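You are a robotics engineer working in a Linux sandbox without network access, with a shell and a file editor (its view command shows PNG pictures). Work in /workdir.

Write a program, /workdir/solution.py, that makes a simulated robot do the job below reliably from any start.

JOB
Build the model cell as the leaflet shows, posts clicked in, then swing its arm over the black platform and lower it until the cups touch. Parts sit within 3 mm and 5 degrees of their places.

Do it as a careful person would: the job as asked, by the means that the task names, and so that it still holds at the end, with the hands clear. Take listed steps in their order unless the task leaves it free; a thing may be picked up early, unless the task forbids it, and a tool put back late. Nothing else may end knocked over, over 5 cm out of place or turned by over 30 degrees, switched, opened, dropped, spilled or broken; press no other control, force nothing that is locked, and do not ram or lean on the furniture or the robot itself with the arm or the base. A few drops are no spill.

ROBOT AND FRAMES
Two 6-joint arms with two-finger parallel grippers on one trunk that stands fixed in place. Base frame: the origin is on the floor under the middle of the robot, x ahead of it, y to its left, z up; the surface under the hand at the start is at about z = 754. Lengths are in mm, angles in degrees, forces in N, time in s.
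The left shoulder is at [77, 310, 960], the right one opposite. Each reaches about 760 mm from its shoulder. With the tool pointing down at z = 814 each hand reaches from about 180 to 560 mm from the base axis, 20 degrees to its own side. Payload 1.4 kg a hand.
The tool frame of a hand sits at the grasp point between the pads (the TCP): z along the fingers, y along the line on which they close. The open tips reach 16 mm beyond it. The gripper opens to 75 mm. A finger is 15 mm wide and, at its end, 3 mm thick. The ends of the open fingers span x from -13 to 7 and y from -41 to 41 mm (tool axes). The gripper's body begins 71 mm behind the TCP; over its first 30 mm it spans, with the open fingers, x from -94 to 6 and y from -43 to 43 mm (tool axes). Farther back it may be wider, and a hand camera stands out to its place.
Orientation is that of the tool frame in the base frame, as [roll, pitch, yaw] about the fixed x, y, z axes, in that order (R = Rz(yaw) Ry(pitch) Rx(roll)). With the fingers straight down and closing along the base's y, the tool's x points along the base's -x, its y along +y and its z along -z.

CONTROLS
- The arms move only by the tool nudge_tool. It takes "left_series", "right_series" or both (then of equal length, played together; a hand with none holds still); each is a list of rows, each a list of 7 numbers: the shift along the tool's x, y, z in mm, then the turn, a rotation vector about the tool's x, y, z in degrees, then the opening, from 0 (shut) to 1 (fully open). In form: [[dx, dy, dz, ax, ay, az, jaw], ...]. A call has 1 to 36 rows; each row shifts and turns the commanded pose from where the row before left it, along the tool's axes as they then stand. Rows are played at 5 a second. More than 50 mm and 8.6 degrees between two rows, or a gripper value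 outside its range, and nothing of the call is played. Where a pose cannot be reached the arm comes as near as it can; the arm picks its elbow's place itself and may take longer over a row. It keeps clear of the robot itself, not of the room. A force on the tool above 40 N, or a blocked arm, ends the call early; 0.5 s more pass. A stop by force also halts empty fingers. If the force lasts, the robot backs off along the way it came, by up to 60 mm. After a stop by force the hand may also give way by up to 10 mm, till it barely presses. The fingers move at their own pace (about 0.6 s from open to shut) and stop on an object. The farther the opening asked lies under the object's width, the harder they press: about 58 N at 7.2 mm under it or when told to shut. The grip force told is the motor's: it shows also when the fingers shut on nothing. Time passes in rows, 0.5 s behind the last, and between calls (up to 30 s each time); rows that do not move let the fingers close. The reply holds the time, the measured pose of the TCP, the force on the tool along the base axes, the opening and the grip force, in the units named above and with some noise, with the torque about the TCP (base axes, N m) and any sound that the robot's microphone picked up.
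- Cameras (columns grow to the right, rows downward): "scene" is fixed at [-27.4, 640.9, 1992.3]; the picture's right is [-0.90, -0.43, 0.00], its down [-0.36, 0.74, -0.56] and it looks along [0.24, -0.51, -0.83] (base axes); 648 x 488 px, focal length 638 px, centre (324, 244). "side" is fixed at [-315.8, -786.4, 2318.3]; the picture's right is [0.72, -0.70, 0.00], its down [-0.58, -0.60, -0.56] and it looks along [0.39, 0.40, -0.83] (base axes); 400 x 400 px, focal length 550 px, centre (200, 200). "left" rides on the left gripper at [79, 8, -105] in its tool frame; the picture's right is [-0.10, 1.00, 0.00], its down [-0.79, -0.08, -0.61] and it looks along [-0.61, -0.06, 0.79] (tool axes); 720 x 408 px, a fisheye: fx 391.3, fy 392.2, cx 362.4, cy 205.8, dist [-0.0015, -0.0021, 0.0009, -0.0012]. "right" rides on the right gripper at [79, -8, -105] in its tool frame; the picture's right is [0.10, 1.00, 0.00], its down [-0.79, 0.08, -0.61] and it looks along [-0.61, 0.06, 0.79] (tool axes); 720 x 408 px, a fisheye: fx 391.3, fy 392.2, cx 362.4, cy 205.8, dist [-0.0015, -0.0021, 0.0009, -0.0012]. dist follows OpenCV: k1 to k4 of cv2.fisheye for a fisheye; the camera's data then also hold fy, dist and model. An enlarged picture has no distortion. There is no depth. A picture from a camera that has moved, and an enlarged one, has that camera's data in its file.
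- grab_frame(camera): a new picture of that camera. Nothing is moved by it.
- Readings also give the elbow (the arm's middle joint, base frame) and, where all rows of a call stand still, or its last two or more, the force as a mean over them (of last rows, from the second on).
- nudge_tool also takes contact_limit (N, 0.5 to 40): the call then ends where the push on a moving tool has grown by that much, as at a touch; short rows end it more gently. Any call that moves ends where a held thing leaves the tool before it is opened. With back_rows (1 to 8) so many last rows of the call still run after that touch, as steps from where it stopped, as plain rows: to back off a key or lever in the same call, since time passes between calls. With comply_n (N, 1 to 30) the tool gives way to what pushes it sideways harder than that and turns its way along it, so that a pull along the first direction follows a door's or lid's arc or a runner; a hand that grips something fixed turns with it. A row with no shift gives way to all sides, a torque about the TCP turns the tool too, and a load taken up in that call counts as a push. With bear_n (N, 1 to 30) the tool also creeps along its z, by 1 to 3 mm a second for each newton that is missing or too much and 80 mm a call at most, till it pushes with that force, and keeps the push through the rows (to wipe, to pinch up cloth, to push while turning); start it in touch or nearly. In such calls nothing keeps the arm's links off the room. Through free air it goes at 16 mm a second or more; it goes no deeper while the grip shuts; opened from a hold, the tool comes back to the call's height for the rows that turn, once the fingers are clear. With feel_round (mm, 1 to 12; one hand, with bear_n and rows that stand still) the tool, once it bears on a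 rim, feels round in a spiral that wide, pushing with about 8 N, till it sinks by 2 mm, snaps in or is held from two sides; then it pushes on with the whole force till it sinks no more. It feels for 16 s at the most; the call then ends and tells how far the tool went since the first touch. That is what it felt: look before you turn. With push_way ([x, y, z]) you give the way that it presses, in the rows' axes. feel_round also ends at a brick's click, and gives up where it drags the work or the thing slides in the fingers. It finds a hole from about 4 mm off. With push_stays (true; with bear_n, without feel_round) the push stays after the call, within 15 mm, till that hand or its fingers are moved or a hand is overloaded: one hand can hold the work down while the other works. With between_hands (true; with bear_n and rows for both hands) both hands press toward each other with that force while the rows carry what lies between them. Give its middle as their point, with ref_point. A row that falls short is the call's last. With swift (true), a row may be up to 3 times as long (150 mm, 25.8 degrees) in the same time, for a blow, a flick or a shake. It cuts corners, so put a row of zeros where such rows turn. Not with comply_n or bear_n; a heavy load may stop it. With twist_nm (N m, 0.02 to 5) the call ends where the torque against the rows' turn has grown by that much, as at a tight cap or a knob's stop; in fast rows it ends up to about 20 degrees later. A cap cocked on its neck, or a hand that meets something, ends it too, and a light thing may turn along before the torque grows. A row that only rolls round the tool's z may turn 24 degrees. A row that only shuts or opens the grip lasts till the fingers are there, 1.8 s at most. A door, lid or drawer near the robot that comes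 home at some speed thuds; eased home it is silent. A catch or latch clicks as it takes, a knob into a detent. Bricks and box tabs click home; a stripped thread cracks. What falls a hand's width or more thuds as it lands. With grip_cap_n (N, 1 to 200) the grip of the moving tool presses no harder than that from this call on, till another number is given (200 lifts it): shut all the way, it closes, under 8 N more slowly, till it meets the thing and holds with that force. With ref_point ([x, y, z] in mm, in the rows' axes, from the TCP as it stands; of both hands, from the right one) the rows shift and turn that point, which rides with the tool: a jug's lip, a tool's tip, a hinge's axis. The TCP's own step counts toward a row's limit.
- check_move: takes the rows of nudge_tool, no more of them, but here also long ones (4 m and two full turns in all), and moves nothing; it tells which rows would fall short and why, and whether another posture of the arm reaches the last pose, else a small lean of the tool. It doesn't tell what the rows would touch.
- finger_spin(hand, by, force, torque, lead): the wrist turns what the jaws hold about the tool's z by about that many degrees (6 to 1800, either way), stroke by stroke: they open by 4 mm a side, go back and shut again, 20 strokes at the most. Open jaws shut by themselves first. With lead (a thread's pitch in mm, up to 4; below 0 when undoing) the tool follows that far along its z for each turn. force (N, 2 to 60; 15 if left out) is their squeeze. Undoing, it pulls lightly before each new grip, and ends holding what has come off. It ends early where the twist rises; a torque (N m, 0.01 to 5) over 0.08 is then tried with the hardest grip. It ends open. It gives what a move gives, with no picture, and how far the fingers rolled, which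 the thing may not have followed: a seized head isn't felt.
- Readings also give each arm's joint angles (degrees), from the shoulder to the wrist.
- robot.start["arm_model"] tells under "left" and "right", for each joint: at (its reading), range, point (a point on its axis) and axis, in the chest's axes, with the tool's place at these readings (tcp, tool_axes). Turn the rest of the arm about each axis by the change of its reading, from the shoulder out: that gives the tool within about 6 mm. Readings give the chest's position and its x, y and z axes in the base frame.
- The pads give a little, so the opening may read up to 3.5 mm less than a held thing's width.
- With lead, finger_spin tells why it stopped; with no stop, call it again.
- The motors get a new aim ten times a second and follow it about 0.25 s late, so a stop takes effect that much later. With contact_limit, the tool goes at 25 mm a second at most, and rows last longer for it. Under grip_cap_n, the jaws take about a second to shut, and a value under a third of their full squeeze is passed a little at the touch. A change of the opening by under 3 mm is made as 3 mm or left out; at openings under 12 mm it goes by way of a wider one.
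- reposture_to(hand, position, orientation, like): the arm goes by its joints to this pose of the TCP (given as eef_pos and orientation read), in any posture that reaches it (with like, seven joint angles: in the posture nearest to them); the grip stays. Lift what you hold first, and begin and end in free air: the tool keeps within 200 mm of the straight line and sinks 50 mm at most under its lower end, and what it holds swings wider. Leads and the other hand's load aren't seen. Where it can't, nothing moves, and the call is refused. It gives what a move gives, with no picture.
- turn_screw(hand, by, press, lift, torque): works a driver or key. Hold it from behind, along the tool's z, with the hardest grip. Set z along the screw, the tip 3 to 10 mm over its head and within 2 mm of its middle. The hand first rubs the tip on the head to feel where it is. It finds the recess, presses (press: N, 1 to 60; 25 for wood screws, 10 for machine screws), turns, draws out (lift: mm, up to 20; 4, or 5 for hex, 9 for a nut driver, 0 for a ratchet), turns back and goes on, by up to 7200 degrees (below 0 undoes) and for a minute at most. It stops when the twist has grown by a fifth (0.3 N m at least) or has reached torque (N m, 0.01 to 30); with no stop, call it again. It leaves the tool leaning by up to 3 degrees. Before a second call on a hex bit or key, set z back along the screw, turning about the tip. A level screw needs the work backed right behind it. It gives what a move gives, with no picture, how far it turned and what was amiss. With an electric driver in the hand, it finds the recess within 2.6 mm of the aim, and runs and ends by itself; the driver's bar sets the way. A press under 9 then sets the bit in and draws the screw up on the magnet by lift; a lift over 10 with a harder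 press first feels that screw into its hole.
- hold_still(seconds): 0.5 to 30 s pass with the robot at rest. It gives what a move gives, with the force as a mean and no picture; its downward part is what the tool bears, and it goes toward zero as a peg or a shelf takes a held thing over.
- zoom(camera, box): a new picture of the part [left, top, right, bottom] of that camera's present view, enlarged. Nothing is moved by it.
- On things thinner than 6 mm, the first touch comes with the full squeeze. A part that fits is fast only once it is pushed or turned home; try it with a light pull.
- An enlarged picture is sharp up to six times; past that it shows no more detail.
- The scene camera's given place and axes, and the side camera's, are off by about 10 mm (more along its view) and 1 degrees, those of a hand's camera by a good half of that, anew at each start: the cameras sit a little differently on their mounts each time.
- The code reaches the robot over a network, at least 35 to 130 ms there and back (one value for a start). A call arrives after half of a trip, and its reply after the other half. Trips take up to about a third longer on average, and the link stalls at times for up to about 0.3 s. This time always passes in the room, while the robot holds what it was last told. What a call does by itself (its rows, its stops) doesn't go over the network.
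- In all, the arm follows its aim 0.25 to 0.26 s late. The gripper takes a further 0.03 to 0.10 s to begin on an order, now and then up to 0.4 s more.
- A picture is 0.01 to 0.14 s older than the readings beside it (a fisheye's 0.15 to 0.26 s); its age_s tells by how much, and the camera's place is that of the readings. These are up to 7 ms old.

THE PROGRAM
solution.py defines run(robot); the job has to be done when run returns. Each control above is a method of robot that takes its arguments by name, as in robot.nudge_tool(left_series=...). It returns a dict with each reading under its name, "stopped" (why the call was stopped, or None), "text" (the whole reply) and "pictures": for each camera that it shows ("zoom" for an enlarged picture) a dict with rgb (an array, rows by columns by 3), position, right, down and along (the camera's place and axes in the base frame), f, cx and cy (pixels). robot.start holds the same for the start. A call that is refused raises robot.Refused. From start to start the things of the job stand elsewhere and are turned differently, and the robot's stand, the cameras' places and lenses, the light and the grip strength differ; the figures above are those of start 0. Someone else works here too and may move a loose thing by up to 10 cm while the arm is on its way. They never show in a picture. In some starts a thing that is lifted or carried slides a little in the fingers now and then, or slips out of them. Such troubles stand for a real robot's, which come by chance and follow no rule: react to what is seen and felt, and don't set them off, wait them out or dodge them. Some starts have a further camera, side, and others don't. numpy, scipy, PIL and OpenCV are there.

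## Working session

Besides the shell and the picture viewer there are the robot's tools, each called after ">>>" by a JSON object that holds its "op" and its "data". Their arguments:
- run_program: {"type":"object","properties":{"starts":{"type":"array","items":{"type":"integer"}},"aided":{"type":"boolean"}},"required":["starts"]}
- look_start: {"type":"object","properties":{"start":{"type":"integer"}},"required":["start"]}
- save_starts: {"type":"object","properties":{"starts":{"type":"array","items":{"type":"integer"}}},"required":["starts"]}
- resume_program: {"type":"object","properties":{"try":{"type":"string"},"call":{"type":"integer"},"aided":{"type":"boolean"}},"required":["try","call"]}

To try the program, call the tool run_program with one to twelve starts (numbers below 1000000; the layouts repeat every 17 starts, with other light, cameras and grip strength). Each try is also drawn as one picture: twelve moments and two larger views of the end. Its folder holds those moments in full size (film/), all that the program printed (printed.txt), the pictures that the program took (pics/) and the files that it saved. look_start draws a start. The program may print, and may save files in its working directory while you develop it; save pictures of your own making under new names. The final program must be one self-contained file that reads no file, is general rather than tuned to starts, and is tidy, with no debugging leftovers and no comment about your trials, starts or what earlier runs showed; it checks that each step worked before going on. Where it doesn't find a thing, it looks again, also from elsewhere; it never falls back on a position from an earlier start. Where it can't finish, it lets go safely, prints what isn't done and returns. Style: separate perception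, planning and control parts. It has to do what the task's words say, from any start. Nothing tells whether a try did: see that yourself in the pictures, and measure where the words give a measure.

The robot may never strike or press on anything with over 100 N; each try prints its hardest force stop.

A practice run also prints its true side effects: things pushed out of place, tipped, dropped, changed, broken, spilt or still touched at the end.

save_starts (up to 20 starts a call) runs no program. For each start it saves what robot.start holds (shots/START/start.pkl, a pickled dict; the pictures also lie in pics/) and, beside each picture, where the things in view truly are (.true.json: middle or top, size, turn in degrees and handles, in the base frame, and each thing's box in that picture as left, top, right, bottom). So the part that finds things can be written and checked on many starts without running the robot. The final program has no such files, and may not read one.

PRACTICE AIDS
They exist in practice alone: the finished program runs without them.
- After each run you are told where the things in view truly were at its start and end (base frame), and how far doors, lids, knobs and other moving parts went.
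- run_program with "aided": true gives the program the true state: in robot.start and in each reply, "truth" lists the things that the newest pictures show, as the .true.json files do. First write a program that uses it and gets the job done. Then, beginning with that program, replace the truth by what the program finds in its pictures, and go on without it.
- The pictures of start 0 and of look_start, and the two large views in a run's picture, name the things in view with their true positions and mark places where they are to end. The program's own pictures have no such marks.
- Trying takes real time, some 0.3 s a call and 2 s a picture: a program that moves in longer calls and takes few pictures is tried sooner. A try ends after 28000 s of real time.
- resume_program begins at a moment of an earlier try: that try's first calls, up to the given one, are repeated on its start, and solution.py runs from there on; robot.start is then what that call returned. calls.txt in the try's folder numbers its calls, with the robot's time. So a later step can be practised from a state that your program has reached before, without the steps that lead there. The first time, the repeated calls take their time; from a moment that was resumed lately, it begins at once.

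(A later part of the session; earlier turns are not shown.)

```bash
cd /workdir && ls && wc -l src/*
```

```text
__pycache__
body.py
build.sh
calib0.py
calib1.py
calib2.py
crop.py
dev.py
e1.py
e2.py
e3.py
e4.py
e5.py
e6.py
e7.py
e8.py
e9.py
exp.sh
fixedcams.pkl
geo.py
hops.py
ideal.py
lg.py
lib.py
mkset.py
mont.py
pics
poses.pkl
reg.py
replay.py
runs
set.pkl
shots
solution.py
src
start0
sub.py
t1.py
t10.py
t11.py
t12.py
t2.py
t20.py
t21.py
t22.py
t3.py
t30.py
t31.py
t32.py
t33.py
t4.py
t40.py
t41.py
t42.py
t43.py
t44.py
t45.py
t5.py
t50.py
t51.py
t52.py
t53.py
t54.py
t55.py
t6.py
t7.py
t8.py
t9.py
tr.py
v
   191 src/a_geometry.py
   116 src/b_parts.py
   375 src/c_vision.py
   385 src/d_finding.py
   118 src/e_kinematics.py
   255 src/f_planning.py
   189 src/g_control.py
   167 src/h_job.py
   245 src/i_handling.py
   148 src/j_job.py
   120 src/z_dev.py
  2309 total
```

```bash
cd /workdir && cat src/g_control.py
```

```text
# ---------------------------------------------------------------------------------------------
# Control: one arm with its gripper and camera
# ---------------------------------------------------------------------------------------------

MOST_LEAD = 7.0
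MOST_PUSH = 37.0
STIFFNESS = 1000 * vec(80, 80, 75, 9, 9, 9)  # of the joints, in N mm a radian


class Halted(Trouble):
    """A move that the robot stopped early."""


@dataclass
class Load:
    """A held part, with its pose in the tool's axes."""
    kind: Kind
    pose: np.ndarray
    width: float


class Arm:
    """An arm with soft joints: it comes to rest some millimetres from its aim, which corrections make up for."""

    def __init__(self, robot, side, base, view):
        self.robot, self.side = robot, side
        self.chest = frame(robot.start["chest position"])
        self.chain = Chain(robot.start["arm_model"][side], self.chest[:3, 3])
        self.told_mount = inverse(self.chain.tool) @ view.told_pose
        mount = find_mount(view, self.told_mount)
        self.calibration = Calibration(self.chain, base, self.told_mount if mount is None else mount)
        self.angles, self.aim = self.chain.home, self.chain.tool
        self.opening, self.width = JAW_SPAN, robot.start[side + "_grip_width"]
        self.load = None
        self.clicked = False
        self.reply = robot.start

    @property
    def posture(self):
        return self.calibration.posture(self.angles)

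    @property
    def tool(self):
        return self.posture.tool

    @property
    def aimed(self):
        """The true pose that the present command stands for."""
        return self.calibration.posture(self.chain.solve(self.aim, self.angles)).tool

    @property
    def holding(self):
        return self.load is not None and self.opening == 0 and self.width > self.load.width - 5

    @property
    def reading(self):
        return self.chain.posture(self.angles).tool

    @property
    def astray(self):
        """Whether the arm is farther from its command than it comes to rest, as after a stop, which resets the command."""
        miss = step_between(self.aim, self.reading)
        return norm(miss[3:]) > 6.5 or norm(miss[:3]) > 1.1 * DEG

    @property
    def foot(self):
        return self.posture.points[0]

    @property
    def force(self):
        return self.calibration.base[:3, :3] @ self.reply[self.side + "_force"]

    def read(self, pose):
        """Sets the joint angles by the tool's pose, which is read more finely than they are."""
        coarse = np.delete(self.reply[self.side + "_joint angles"], 2) * DEG
        fine = self.chain.solve(pose, coarse)
        self.angles = coarse if fine is None else fine

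    def play(self, aims, rest=2, **options):
        """Commands these poses, one a row; returns whether they were all played."""
        aims = [self.aim, *aims]
        steps = [inverse(a) @ b for a, b in zip(aims, aims[1:])] + [np.eye(4)] * rest
        rows = [[*step[:3, 3].tolist(), *(turn_vector(step[:3, :3]) / DEG).tolist(), self.opening / JAW_SPAN] for step in steps]
        self.aim = aims[-1]
        for first in range(0, len(rows), 36):
            self.reply = self.robot.nudge_tool(**{self.side + "_series": rows[first:first + 36]}, **options)
            turned = Rotation.from_euler("xyz", self.reply[self.side + "_orientation"], degrees=True)
            self.read(frame(self.reply[self.side + "_eef_pos"], turned.as_matrix()))
            self.width = self.reply[self.side + "_grip_width"]
            self.clicked |= bool(re.search(r"^heard.*(snap|click)", self.reply["text"], re.MULTILINE))
            if self.reply["stopped"] or "out of reach" in self.reply["text"]:
                self.aim = self.reading
                return False
        return True

    def go(self, aims, rest=2):
        if not self.play(aims, rest):
            raise Halted(f"the {self.side} arm did not get through its move")

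    def follow(self, route):
        """Travels through a list of postures."""
        aims = [self.aim]
        for a, b in zip(route, route[1:]):
            count = len(poses_between(aims[-1], self.chain.posture(b).tool, 30, 6.5))
            for angles in np.linspace(a, b, count + 1)[1:]:
                aims += poses_between(aims[-1], self.chain.posture(angles).tool, 45, 8)
            aims.append(aims[-1])
        self.go(aims[1:], rest=1)
        if self.astray:
            self.go([], rest=4)
        if self.astray:
            self.aim = self.reading

    def aim_for(self, tool):
        """What the readings are when the tool truly has this pose."""
        angles = self.calibration.solve(tool, self.angles)
        if angles is None:
            raise Trouble("a pose is out of reach")
        return self.chain.posture(angles).tool

    def move(self, *tools, step=15):
        """Goes on straight lines through true tool poses."""
        aims = [self.aim]
        for tool in tools:
            aims += poses_between(aims[-1], self.aim_for(tool), step, 4)
        self.go(aims[1:])

    def correct(self, tool):
        """Shifts the command by what the arm falls short of a near pose, but never far beyond that pose."""
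        wanted = self.aim_for(tool)
        lead = self.aim[:3, 3] - self.reading[:3, 3]
        aim = shifted(wanted, lead * min(1, MOST_LEAD / (norm(lead) + 1e-9)))
        self.go(poses_between(self.aim, aim, max(norm(step_between(self.aim, aim)[3:]) / 2.9, 0.5), 4))

    def settle(self, tool, tolerance, rounds=4):
        """Corrects until the tool is within the tolerance (in x, y and z) of a pose; returns whether it is."""
        for left in range(rounds, -1, -1):
            if norm((self.tool[:3, 3] - tool[:3, 3]) / tolerance) < 1:
                return True
            if left:
                self.correct(tool)
        return False

    def push(self, force, *tools):
        """Commands what the soft joints need in order to press straight down with a force while the tool has these poses."""
        aims, angles = [self.aim], self.angles
        for tool in tools:
            angles = self.chain.solve(self.aim_for(tool), angles)
            pose, axes, points = self.chain.posture(angles)
            bent = angles - force * UP @ joint_slopes(axes, points, pose[:3, 3])[3:] / STIFFNESS
            aims += poses_between(aims[-1], self.chain.posture(bent).tool, 8, 3)
        self.go(aims[1:])

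    def press(self):
        """Pushes down, harder step by step, until something clicks or slides, and eases off."""
        start = self.tool
        with suppress(Halted):
            for count, force in enumerate(np.arange(7, 50, 3.5)):
                height = self.tool[2, 3]
                self.push(force, shifted(start, (height - start[2, 3]) * UP))
                if self.clicked or height - self.tool[2, 3] > (3.5 if count else 8) or self.force[2] > MOST_PUSH:
                    break
        self.push(0, shifted(start, (self.tool[2, 3] - start[2, 3]) * UP))

    def shut(self):
        self.opening = 0.0
        self.play([], rest=1)

    def release(self, opening):
        """Opens the fingers, at first only a little so that the hand comes to rest close to what it held."""
        for self.opening in sorted({min(self.width + 8, opening), opening}):
            self.play([], rest=1)
        self.load = None

    def look(self, solids):
        """A picture from the hand's camera, placed by the plate where that shows."""
        return self.place_view(View(self.robot.grab_frame(camera=self.side)["pictures"][self.side]), solids)

    def place_view(self, view, solids):
        self.read(view.told_pose @ inverse(self.told_mount))
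        hide_hand(view, self.calibration.mount, self.width)
        if self.load:
            solids = solids + placed_at(self.tool @ self.load.pose, [self.load.kind.solid])
        fit = locate_camera(view, *self.calibration.expected_camera(self.angles), Obstacles(solids))
        if fit:
            self.calibration.learn(self.angles, view.pose, fit.information)
        return view
```

```bash
cd /workdir && cat src/i_handling.py
```

```text
# ---------------------------------------------------------------------------------------------
# Control: handling the parts and the model arm
# ---------------------------------------------------------------------------------------------


class Handler(Lookout):
    def __init__(self, robot):
        super().__init__(robot)
        self.misjudged = 0.0  # how much more the model arm's swing was seen to be than the hand on it told

    def pick(self, thing, plan):
        """Takes a part from where it lies; False if it was not where it was thought to be."""
        arm, kind, grip = plan.arm, thing.kind, plan.grip

        def grasp(back=0):
            turned = heading_of((inverse(thing.pose) @ plan.pose)[:, 0])
            return backed_off(thing.pose @ upright((0, 0, 0), turned - wrap(turned, kind.period)) @ grip, back)

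        self.make_way(arm)
        arm.opening = kind.opening
        self.travel(arm, grasp(HOVER))
        if not self.sight(arm, thing, wide=True):
            self.bench.dismiss(thing)
            return False
        planner = Planner(arm, self.bench.solids(arm, thing))
        miss = step_between(arm.tool, grasp(HOVER))
        if thing.kind is not kind or norm(miss[3:]) > 50 or norm(miss[:3]) > 25 * DEG or (planner.room([grasp()]) or 0) < 2:
            return False
        arm.move(grasp(HOVER), grasp(42))
        before = thing.place
        if not self.sight(arm, thing) or norm(thing.place - before) > 6:
            arm.move(backed_off(arm.tool, 40))
            return False
        arm.move(grasp(25), grasp(8), grasp(3), grasp())
        arm.settle(grasp(), 1.5)
        arm.shut()
        if abs(arm.width + 1.5 - np.ptp(carry(inverse(grip), kind.corners)[:, 1])) > 5:
            self.let_go(arm, kind)
            return False
        self.bench.things.remove(thing)
        self.bench.vacated.append(thing)
        arm.load = Load(kind, shifted(inverse(grip), carry(inverse(arm.tool), grasp()[:3, 3]) * (1, 0, 1)), arm.width)
        arm.move(shifted(arm.tool, kind.lift * UP), step=10)
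        if kind is ROLLED_CHEESE or kind is LYING_POST and not self.stand_up(arm):
            self.lay_aside(arm)
            return False
        self.see_load(arm)
        return True

    def stand_up(self, arm):
        """Turns a post that is held crosswise between the pads, with its peg pressed on the table; False if it cannot."""
        plan = plan_uprighting(self.bench, arm)
        if plan:
            post, tools = plan
            self.travel(arm, shifted(tools[0], 25 * UP))
            arm.move(tools[0], step=5)
            arm.push(9, *tools)
            arm.push(0, arm.tool)
            arm.load = Load(POST, inverse(tools[-1]) @ post, arm.width)
            arm.move(shifted(arm.tool, POST.lift * UP), step=10)
        return bool(plan)

    def lay_aside(self, arm):
        """Puts a toppled part down in the open, where it can be gripped as it should be."""
        pose, kind = plan_laying(self.bench, arm), arm.load.kind
        tool = pose @ inverse(arm.load.pose)
        self.travel(arm, shifted(tool, 40 * UP))
        arm.move(shifted(tool, 8 * UP), shifted(tool, 3 * UP), tool)
        arm.settle(tool, 2, rounds=2)
        arm.release(min(arm.width + 16, JAW_SPAN))
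        flat = Thing(CHEESE, frame((*pose[:2, 3], TABLE_Z + CHEESE_HEIGHT / 2)))
        self.bench.things.append(flat if kind is ROLLED_CHEESE else Thing(kind, pose))
        arm.move(drawn_back(tool, 50), step=8)

    def fetch(self, find, goal, approach):
        """Picks up the nearest of the parts that find() gives, in a grip that suits the goal; returns the arm."""
        for _ in range(8):
            things = sorted(find(), key=lambda thing: (thing.kind.fallen, norm(thing.place - goal[:3, 3])))
            plans = ((thing, plan_transfer(self.bench, thing, goal, approach)) for thing in things)
            thing, plan = next((pair for pair in plans if pair[1]), (None, None))
            if not plan:
                self.bench.dismiss(*things)
            elif self.pick(thing, plan):
                return plan.arm
        raise Trouble("no part for the next step could be picked up")

    def bring(self, arm, goal, approach, hover):
        """Carries the held part by way of one offset from the goal to another; returns the goal as it is turned."""
        kind = arm.load.kind
        put = plan_put(arm, Planner(arm, self.bench.solids(arm), kind.opening), kind, inverse(arm.load.pose), goal, approach)
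        if not put:
            raise Trouble(f"the {kind.name} cannot be put down as it is held")
        self.travel(arm, shifted(put.pose, approach) @ inverse(arm.load.pose))
        tool = shifted(put.pose, hover) @ inverse(self.see_load(arm)) @ arm.tool
        arm.move(nudged(tool, 0.2 * step_between(tool, arm.tool)), tool, step=6)
        arm.settle(tool, 3, rounds=1)
        return put.pose

    def sink(self, arm, see, goal, rock, done, tries=4):
        """Sets what is seen down lightly, each time nearer to a goal just under its place; lifts it if that fails."""
        seen, clear = see(arm), 0.0
        for _ in range(tries):
            miss, aimed, held = step_between(seen, goal), arm.aimed, inverse(arm.tool) @ seen
            low = nudged(seen, miss * (0.7, 0.7, 0.7, 0.55, 0.55, 0)) @ inverse(seen) @ aimed
            low[2, 3] = arm.tool[2, 3] + miss[5]
            down = [shifted(low, height * UP) for height in (11, 8, 5.5, 3.5, 1.5, 0)]
            around = [shifted(low, rock * level(heading)) for heading in (0, 180, 90, 270) if rock]
            arm.move(shifted(aimed, clear * UP), *down, *around, low)
            seen, clear = see(arm), 7.0
            if done(seen[:3, 3]) and abs((arm.tool @ held - seen)[2, 3]) < 2.5:
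                return True
            if norm((arm.aimed - arm.tool)[:2, 3]) > 11 or seen[2, 3] - goal[2, 3] > 20:
                break
        arm.move(arm.tool, shifted(arm.tool, 16 * UP), step=5)
        return False

    def put(self, arm, goal, approach, hover, depth, rock, done):
        """Brings the held part and sinks it until it is done; a fresh start from above shows anew how it is held."""
        for _ in range(4):
            pose = self.bring(arm, goal, approach, hover)
            if self.sink(arm, self.see_load, shifted(pose, -depth * UP), rock, done):
                return pose
        raise Trouble(f"the {arm.load.kind.name} does not go into its place")

    def set_down(self, arm, goal, tolerance):
        """Sets the held part on a flat place, within a tolerance; returns the part."""
        pose = self.put(arm, goal, 25 * UP, 10 * UP, 2, 0, lambda place: norm((place - goal[:3, 3])[:2]) < tolerance)
        return self.leave(arm, shifted(pose, (arm.tool @ arm.load.pose - pose)[:3, 3] * (1, 1, 0)))

    def set_in_hole(self, arm, hole, outward):
        """Brings the held post to a hole from the side that is free, and lets its peg sink in."""
        self.put(arm, frame(hole), post_approach(outward), 17 * UP + 3.5 * outward, -3, 3.5, lambda place: place[2] < 7)

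    def let_go(self, arm, kind):
        arm.release(kind.opening)
        arm.move(shifted(arm.tool, min(kind.lift, 50) * UP))

    def leave(self, arm, pose):
        """Lets go of the held part at this pose, and returns it."""
        thing = Thing(arm.load.kind, pose)
        self.bench.things.append(thing)
        self.let_go(arm, thing.kind)
        return thing

    def free_places(self, kind):
        """Poses off the plate from which such parts were taken, and where nothing stands now."""
        return [old.pose for old in reversed(self.bench.vacated) if old.kind is kind and ground_under(old.place) < 0
                and all(norm((old.place - thing.place)[:2]) > kind.opening for thing in self.bench.things)]

    def put_back(self, arm):
        """Returns the held part to a free place, or else lowers it until it touches."""
        kind = arm.load.kind
        arm.move(shifted(arm.tool, 25 * UP), step=8)
        for pose in self.free_places(kind):
            with suppress(Trouble):
                if kind is not POST:
                    return self.set_down(arm, pose, 8)
                self.set_in_hole(arm, pose[:3, 3], 0 * UP)
                return self.leave(arm, pose)
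            if not arm.holding:
                return None
        arm.play(poses_between(arm.aim, shifted(arm.aim, -200 * UP), 5, 4), contact_limit=6)
        return self.let_go(arm, kind)

    def press_cap(self, post):
        """Presses a post that stands in its hole with the shut fingertips; returns whether it clicked."""
        plan = plan_transfer(self.bench, post, post.pose, 30 * UP)
        if not plan:
            raise Trouble("a post cannot be reached")
        arm, cap = plan.arm, shifted(plan.pose, (POST_HEIGHT + 1.5) * UP)
        tip = inverse(hand_pose((0, 0, 0), 0, plan.lean) @ frame((np.clip(0.4 * plan.lean, -4, 4), 0, -FINGER_TIP[0][2])))
        self.make_way(arm)
        arm.opening, arm.clicked = 0.0, False
        self.travel(arm, shifted(cap, 30 * UP) @ inverse(tip))
        if not self.sight(arm, post) or norm(post.place - plan.pose[:3, 3]) > 6:
            self.bench.things.remove(post)
            raise Trouble("a post does not stand in its hole")
        post.pose = plan.pose
        arm.move(shifted(cap, 15 * UP) @ inverse(tip))
        if self.sink(arm, lambda arm: self.see_tool(self.look(arm), arm) @ tip, shifted(cap, -4 * UP), 0,
                     lambda place: norm((place - cap[:3, 3])[:2]) < 1.3, tries=8):
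            arm.press()
        arm.move(shifted(arm.tool, 8 * UP), shifted(arm.tool, 25 * UP))
        return arm.clicked

    def steer(self, plan, joint):
        """Turns the gripped model arm to the plan's end or onto something; the command leads by what its friction takes."""
        arm, bench = plan.arm, self.bench
        pose, command = model_pose(bench.setting), bench.setting
        grip, held = inverse(pose) @ arm.aimed, carry(inverse(arm.tool) @ pose, plan.point) * (1, 0, 1)
        way, moved = np.sign(plan.end - command)[joint], np.inf

        def felt():
            return model_setting(plan.point, carry(arm.tool, held)) + (self.misjudged, 0)

        bench.setting = felt()
        for _ in range(20):
            left = plan.end - bench.setting
            touching = joint == RISE and bench.setting[RISE] < 3 and moved < 0.2
            if left[joint] * way < 0.2 or touching or norm(command - bench.setting) > 20:
                break
            step = np.clip(0.7 * left, -12, 12)
            step[joint] = way * max(way * step[joint], 0.7)
            arm.move(*(model_pose(s) @ grip for s in np.linspace(command, command + step, 6)[1:]))
            command, moved = command + step, abs(felt() - bench.setting)[joint]
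            bench.setting = felt()

    def bear_down(self, arm):
        """Lowers the gripped model arm until it yields no more or pushes back; returns whether it came to rest on something."""
        free = norm(arm.force)
        for _ in range(4):
            before = arm.tool
            arm.move(shifted(arm.aimed, -4 * UP), step=2)
            if before[2, 3] - arm.tool[2, 3] < 1 or norm(arm.force) > free + 7:
                return True
        return False

    def turn_model(self, joint, goal):
        """Grips the model's forearm, takes it towards a setting and lets go; returns whether its cups were felt to land."""
        plan = plan_handhold(self.bench, goal)
        if not plan:
            raise Trouble("the model arm cannot be gripped")
        arm = plan.arm

        def grasp(back=0):
            return drawn_back(model_pose(self.bench.setting) @ plan.grip, back)

        self.make_way(arm)
        arm.opening = MODEL_OPENING
        self.travel(arm, grasp(HOVER))
        self.see_model([self.look(arm)])
        arm.move(grasp(40), grasp(10), grasp(3), grasp())
        arm.settle(grasp(), 2)
        arm.shut()
        self.steer(plan, joint)
        landed = joint == RISE and self.bench.setting[RISE] < 3.5 and self.bear_down(arm)
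        arm.move(shifted(arm.tool, -2.5 * landed * UP))
        arm.release(MODEL_OPENING)
        arm.move(grasp(20), grasp(HOVER))
        felt = self.bench.setting[SWING] - self.misjudged
        self.see_model(self.views_of(carry(model_pose(self.bench.setting), WRIST), 250, [0])[1])
        self.misjudged = np.clip(self.bench.setting[SWING] - felt, -3, 3)
        return landed
```

```bash
cd /workdir && cat src/j_job.py src/h_job.py
```

```text
# ---------------------------------------------------------------------------------------------
# The job
# ---------------------------------------------------------------------------------------------

MOST_MISHAPS = 12
LAYERS = [frame(DISC + (layer + 0.5) * CHEESE_HEIGHT * UP) for layer in range(KIT[akin(CHEESE)])]


class Job(Handler):
    """The leaflet's steps. Each does one piece of its work if any is left, and returns whether it is complete."""

    def __init__(self, robot):
        super().__init__(robot)
        self.landed = False

    def check_stack(self):
        """Counts the cheeses on the disc from two sides; one that is out of place is loose, with those above it."""
        arm, views = self.views_of(DISC + 45 * UP, 260, (-40, 40), lean=20)
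        stack = [Thing(CHEESE, layer) for layer in LAYERS]
        others = [thing for thing in self.bench.things if thing.kind is not CHEESE or norm((thing.place - DISC)[:2]) > 20]
        self.bench.things = others + stack
        while stack and not (self.sight(arm, stack[-1], views) and abs(stack[-1].place[2] - LAYERS[len(stack) - 1][2, 3]) < 8):
            self.bench.things.remove(stack.pop())
        sound = True
        for cheese in stack:
            self.sight(arm, cheese, views)
            cheese.built = sound = sound and norm((cheese.place - DISC)[:2]) < 2.3
        self.bench.take_stock(views)

    def stack_cheeses(self):
        def strays():
            near = [cheese for cheese in self.bench.loose(*akin(CHEESE)) if norm((cheese.place - DISC)[:2]) < 62]
            return sorted(near, key=lambda cheese: -cheese.place[2])

        missing = LAYERS[len(self.bench.built(CHEESE)):]
        if missing and len(strays()) > 1:
            for aside in self.free_places(CHEESE)[:1]:
                self.set_down(self.fetch(lambda: strays()[:1], aside, 25 * UP), aside, 8)
        elif missing:
            arm = self.fetch(lambda: strays() or self.search(CHEESE), missing[0], 25 * UP)
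            cheese = self.set_down(arm, missing[0], 1.0)
            cheese.built = self.sight(arm, cheese) and norm((cheese.place - missing[0][:3, 3]) / (1, 1, 3)) < 1.8
            if len(missing) == 1 or not cheese.built:
                self.check_stack()
        return not missing

    def fit_posts(self):
        for hole in HOLES:
            post = next((thing for thing in self.bench.things if thing.kind is POST and norm(thing.place - hole) < 6), None)
            if post is None:
                outward = unit(hole - DISC)
                arm = self.fetch(lambda: self.search(POST), frame(hole), post_approach(outward))
                arm.clicked = False
                self.set_in_hole(arm, hole, outward)
                if not arm.clicked:
                    arm.press()
                if not arm.clicked and norm(self.see_load(arm)[:3, 3] - hole) > 7:
                    raise Trouble("a post has missed its hole")
                self.leave(arm, frame(hole)).built = arm.clicked
                return False
            if not post.built:
                if not any(self.press_cap(post) for _ in range(3)):
                    print("A post was pressed hard, but was not heard to click.")
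                post.built = True
        return True

    def seat_platform(self):
        if not self.bench.built(PLATFORM):
            seat = upright(NEST + PLATFORM_SIZE[2] / 2 * UP, NEST_HEADING + 90)
            arm = self.fetch(lambda: self.search(PLATFORM), seat, 30 * UP)
            seat = self.put(arm, seat, 30 * UP, 15 * UP, 3, 3.5, lambda place: place[2] < PLATFORM_SIZE[2] / 2 + 2.5)
            arm.move(arm.tool)
            platform = self.leave(arm, seat)
            seen = self.sight(arm, platform)
            if not seen:
                arm, views = self.views_of(NEST, 260, (-40, 40))
                seen = self.sight(arm, platform, views)
            miss = step_between(platform.pose, seat)
            platform.built = seen and norm(miss[3:]) < 2.5 and norm(miss[:3]) < 3 * DEG
        return bool(self.bench.built(PLATFORM))

    def swing_arm(self):
        swing, rise = self.bench.setting
        if abs(swing) > 2.5:
            self.landed = False
            self.turn_model(SWING, vec(0, rise))
            return False
        return True

    def lower_arm(self):
        if not self.landed or self.bench.setting[RISE] > 1.5:
            self.landed = self.turn_model(RISE, vec(0, min(0.5, self.bench.setting[RISE] - 1)))
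            return False
        return True

    def free_hands(self):
        """Puts down what is still held; returns the places over which something was lost."""
        lost = []
        for arm in self.arms:
            if arm.holding:
                self.put_back(arm)
            if arm.load:
                lost.append(arm.tool[:3, 3] * (1, 1, 0))
                arm.load = None
            if 3 < arm.width and arm.opening == 0:
                arm.release(min(arm.width + 24, JAW_SPAN))
                arm.move(drawn_back(arm.tool, 60))
        return lost

    def recover(self):
        """Frees the hands after a mishap and finds out what it has changed."""
        for place in self.free_hands():
            self.bench.take_stock(self.views_of(place, 320, (-30, 30))[1])
        if len(self.bench.built(POST)) < len(HOLES):
            self.check_stack()
        for arm in self.arms:
            self.park(arm)
        self.bench.take_stock(self.fixed_views())


def run(robot):
    job = Job(robot)
    steps = [("stack the cheeses", job.stack_cheeses), ("click the posts in", job.fit_posts),
             ("seat the platform", job.seat_platform), ("swing the arm", job.swing_arm), ("lower the arm", job.lower_arm)]
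    left, mishaps = steps, []
    try:
        job.get_bearings()
        for _ in range(50):
            try:
                left = list(steps)
                while left and left[0][1]():
                    left.pop(0)
            except (Trouble, robot.Refused) as mishap:
                mishaps.append(mishap)
                if len(mishaps) > MOST_MISHAPS:
                    raise
                with suppress(Trouble):
                    job.recover()
            if not left:
                break
    except (Trouble, robot.Refused) as mishap:
        print("Stopped:", mishap)
    with suppress(Trouble, robot.Refused):
        job.free_hands()
    for arm in job.arms:
        with suppress(Trouble, robot.Refused):
            job.park(arm)
    print("Not done: " + ", ".join(name for name, _ in left) if left else "The cell is built and its arm is lowered.")
# ---------------------------------------------------------------------------------------------
# Control: looking about
# ---------------------------------------------------------------------------------------------

PLATE_TOP = 754.0


class Lookout:
    """Takes the cameras where they are needed, and keeps the record of the bench true."""

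    def __init__(self, robot):
        self.robot = robot
        self.bench = Bench()
        self.arms = self.bench.arms
        self.fixed = {}

    def find_cell(self):
        """Finds the plate, which defines the cell's frame, and places the fixed cameras by it."""
        views = {name: View(picture) for name, picture in self.robot.start["pictures"].items()}
        for view in views.values():
            view.pose = shifted(view.told_pose, -PLATE_TOP * UP)
        plates = spot_plate(list(views.values()), Floor((450, 0), 450, 650, 8), np.arange(0, 360, 4))
        if not plates:
            raise Trouble("the red plate is not in view")
        base = inverse(shifted(plates[0], PLATE_TOP * UP))
        obstacles = Obstacles(model_solids(self.bench.setting))
        for name in views.keys() - {"left", "right"}:
            view = views[name]
            if locate_camera(view, base @ view.told_pose, np.diag(np.r_[[1.5 * DEG] * 3, [25] * 3] ** 2), obstacles):
                self.fixed[name] = view.pose
        for side in ("left", "right"):
            self.arms.append(Arm(self.robot, side, base, views[side]))
            self.arms[-1].place_view(views[side], self.bench.solids(self.arms[-1]))

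    def fixed_views(self):
        """New pictures from the fixed cameras, without the parts that the robot covers."""
        views = [View(self.robot.grab_frame(camera=name)["pictures"][name]) for name in self.fixed]
        for view, pose in zip(views, self.fixed.values()):
            view.pose = pose
            for solid in self.bench.robot_solids():
                view.hide(hull_points(solid._replace(radius=0.8 * solid.radius)))
        return views

    def travel(self, arm, tool):
        planner = Planner(arm, self.bench.solids(arm))
        goal = planner.reach(tool)
        if goal is None:
            raise Trouble("a pose is out of reach")
        arm.follow(planner.route(arm.angles, goal))

    def look(self, arm):
        return arm.look(self.bench.solids(arm))

    def look_at(self, arm, point, turned=0, distance=300, lean=5):
        """Takes the hand to where it sees the point, about this far turned from the arm's line; None if it cannot."""
        planner = Planner(arm, self.bench.solids(arm))
        heading = heading_of(point - arm.foot) + turned
        options = sorted(product((0, 20, -20, 45, -45), (5, 20, -10, 35), (0, 50, -50, 100)),
                         key=lambda option: abs(option[0]) + abs(option[1] - lean) + abs(option[2]) / 3)
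        for aside, leaning, farther in options:
            tool = looking_at(point, heading + aside, leaning, distance + farther)
            if (planner.room([tool]) or 0) > 35:
                self.travel(arm, tool)
                return self.look(arm)
        return None

    def park(self, arm):
        """Folds the arm back to its own side."""
        outward = np.sign(arm.chain.points[0, 1])
        place = arm.chain.points[0] + 270 * level(45 * outward) + vec(0, 0, 40)
        tool = arm.calibration.base @ hand_pose(place, 35 * outward, 10)
        if norm(tool[:3, 3] - arm.tool[:3, 3]) > 25:
            self.travel(arm, tool)

    def get_bearings(self):
        """Calibrates both arms by looks at the plate, and takes stock of the table."""
        self.find_cell()
        views = self.fixed_views()
        self.bench.fixtures = [leaflet_solid(pose) for pose in spot_leaflet(views, Floor((200, 0), 330, 600))]
        self.bench.take_stock(views)
        views = []
        for arm in reversed(self.arms):
            side = np.sign(arm.foot[1] - np.mean([other.foot[1] for other in self.arms]))
            for y, turned, distance in ((100, 0, 340), (120, 35, 280), (110, -35, 280), (250, -15 * side, 340)):
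                views.append(self.look_at(arm, vec(-60, side * y, 0), turned, distance))
            if len(arm.calibration.sightings) < 3:
                raise Trouble(f"the {arm.side} hand's camera does not find the plate")
            self.park(arm)
        views = [view for view in views if view]
        self.see_model(views)
        views += self.fixed_views()
        self.bench.things = []
        self.bench.fixtures = [leaflet_solid(pose) for pose in spot_leaflet(views, Floor((200, 0), 330, 600))]
        self.bench.take_stock(views)
        self.bench.fixtures += [placed_at(post.pose, [RACK])[0] for post in self.bench.loose(POST)]

    def make_way(self, arm):
        for other in self.arms:
            if other is not arm:
                self.park(other)

    def views_of(self, point, distance, turns, lean=5):
        """Pictures of a point from the nearer hand, taken from several sides."""
        for arm in sorted(self.arms, key=lambda arm: norm(arm.foot - point)):
            self.make_way(arm)
            views = [view for view in (self.look_at(arm, point, turned, distance, lean) for turned in turns) if view]
            if views:
                return arm, views
        raise Trouble("no hand can look at a place")

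    def search(self, kind):
        """The loose parts of a kind, however they rest; where none is known, it looks again and then from elsewhere."""
        kinds = akin(kind)
        if not self.bench.loose(*kinds):
            self.bench.take_stock(self.fixed_views())
        for turned, arm in product((0, 40), self.arms):
            if not self.bench.loose(*kinds):
                self.bench.mistaken.clear()
                self.make_way(arm)
            for bearing, distance in product((-70, -25, 20, 60), (280, 480)):
                if self.bench.loose(*kinds):
                    return self.bench.loose(*kinds)
                point = arm.foot * (1, 1, 0) + distance * level(-bearing * np.sign(arm.chain.points[0, 1]))
                view = self.look_at(arm, point, turned)
                self.bench.take_stock([view] if view else [])
        raise Trouble(f"no {kind.name} is to be seen")

    def sight(self, arm, thing, views=None, wide=False):
        """Measures a resting part, by default in a new picture; False if it is not there."""
        views = views or [self.look(arm)]
        others = [carry(other.pose, CHEESE.corners) for other in self.bench.things if other.kind is CHEESE and other is not thing]
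        found = measure_resting([view.without(others) for view in views], thing,
                                Obstacles(self.bench.solids(arm, thing) + GROUND), wide)
        if found:
            thing.kind, thing.pose = found.kind, found.pose
        if wide:
            self.bench.take_stock(views)
        return bool(found) and thing in self.bench.things

    def see_tool(self, view, arm):
        return view.pose @ inverse(arm.calibration.mount)

    def see_load(self, arm):
        """Measures the held part in a new picture and returns its pose in the cell."""
        load, view = arm.load, self.look(arm)
        if load.kind is not PLATFORM:
            view.hidden[:] = 0
        for hole in self.bench.holes if load.kind is POST else ():
            view.hide(hole + ring(HOLE_RADIUS + 1, 0))
        tool = self.see_tool(view, arm)
        pose = measure_held(view, load.kind, tool @ load.pose, Obstacles(self.bench.solids(arm) + GROUND))
        if pose is None or not arm.holding:
            raise Trouble(f"the {load.kind.name} is not in the hand")
        load.pose = inverse(tool) @ pose
        return pose

    def see_model(self, views):
        """Measures the model arm's setting, searching its whole range where it is not as expected."""
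        everywhere = [vec(*setting) for setting in product(range(-20, 90, 10), range(0, 45, 10))]
        for guesses, sigma in (([self.bench.setting], 3), (everywhere, 6)):
            setting = measure_model(views, guesses, sigma)
            if setting is not None:
                self.bench.setting = setting
                return
        raise Trouble("the model arm is not to be seen")
```

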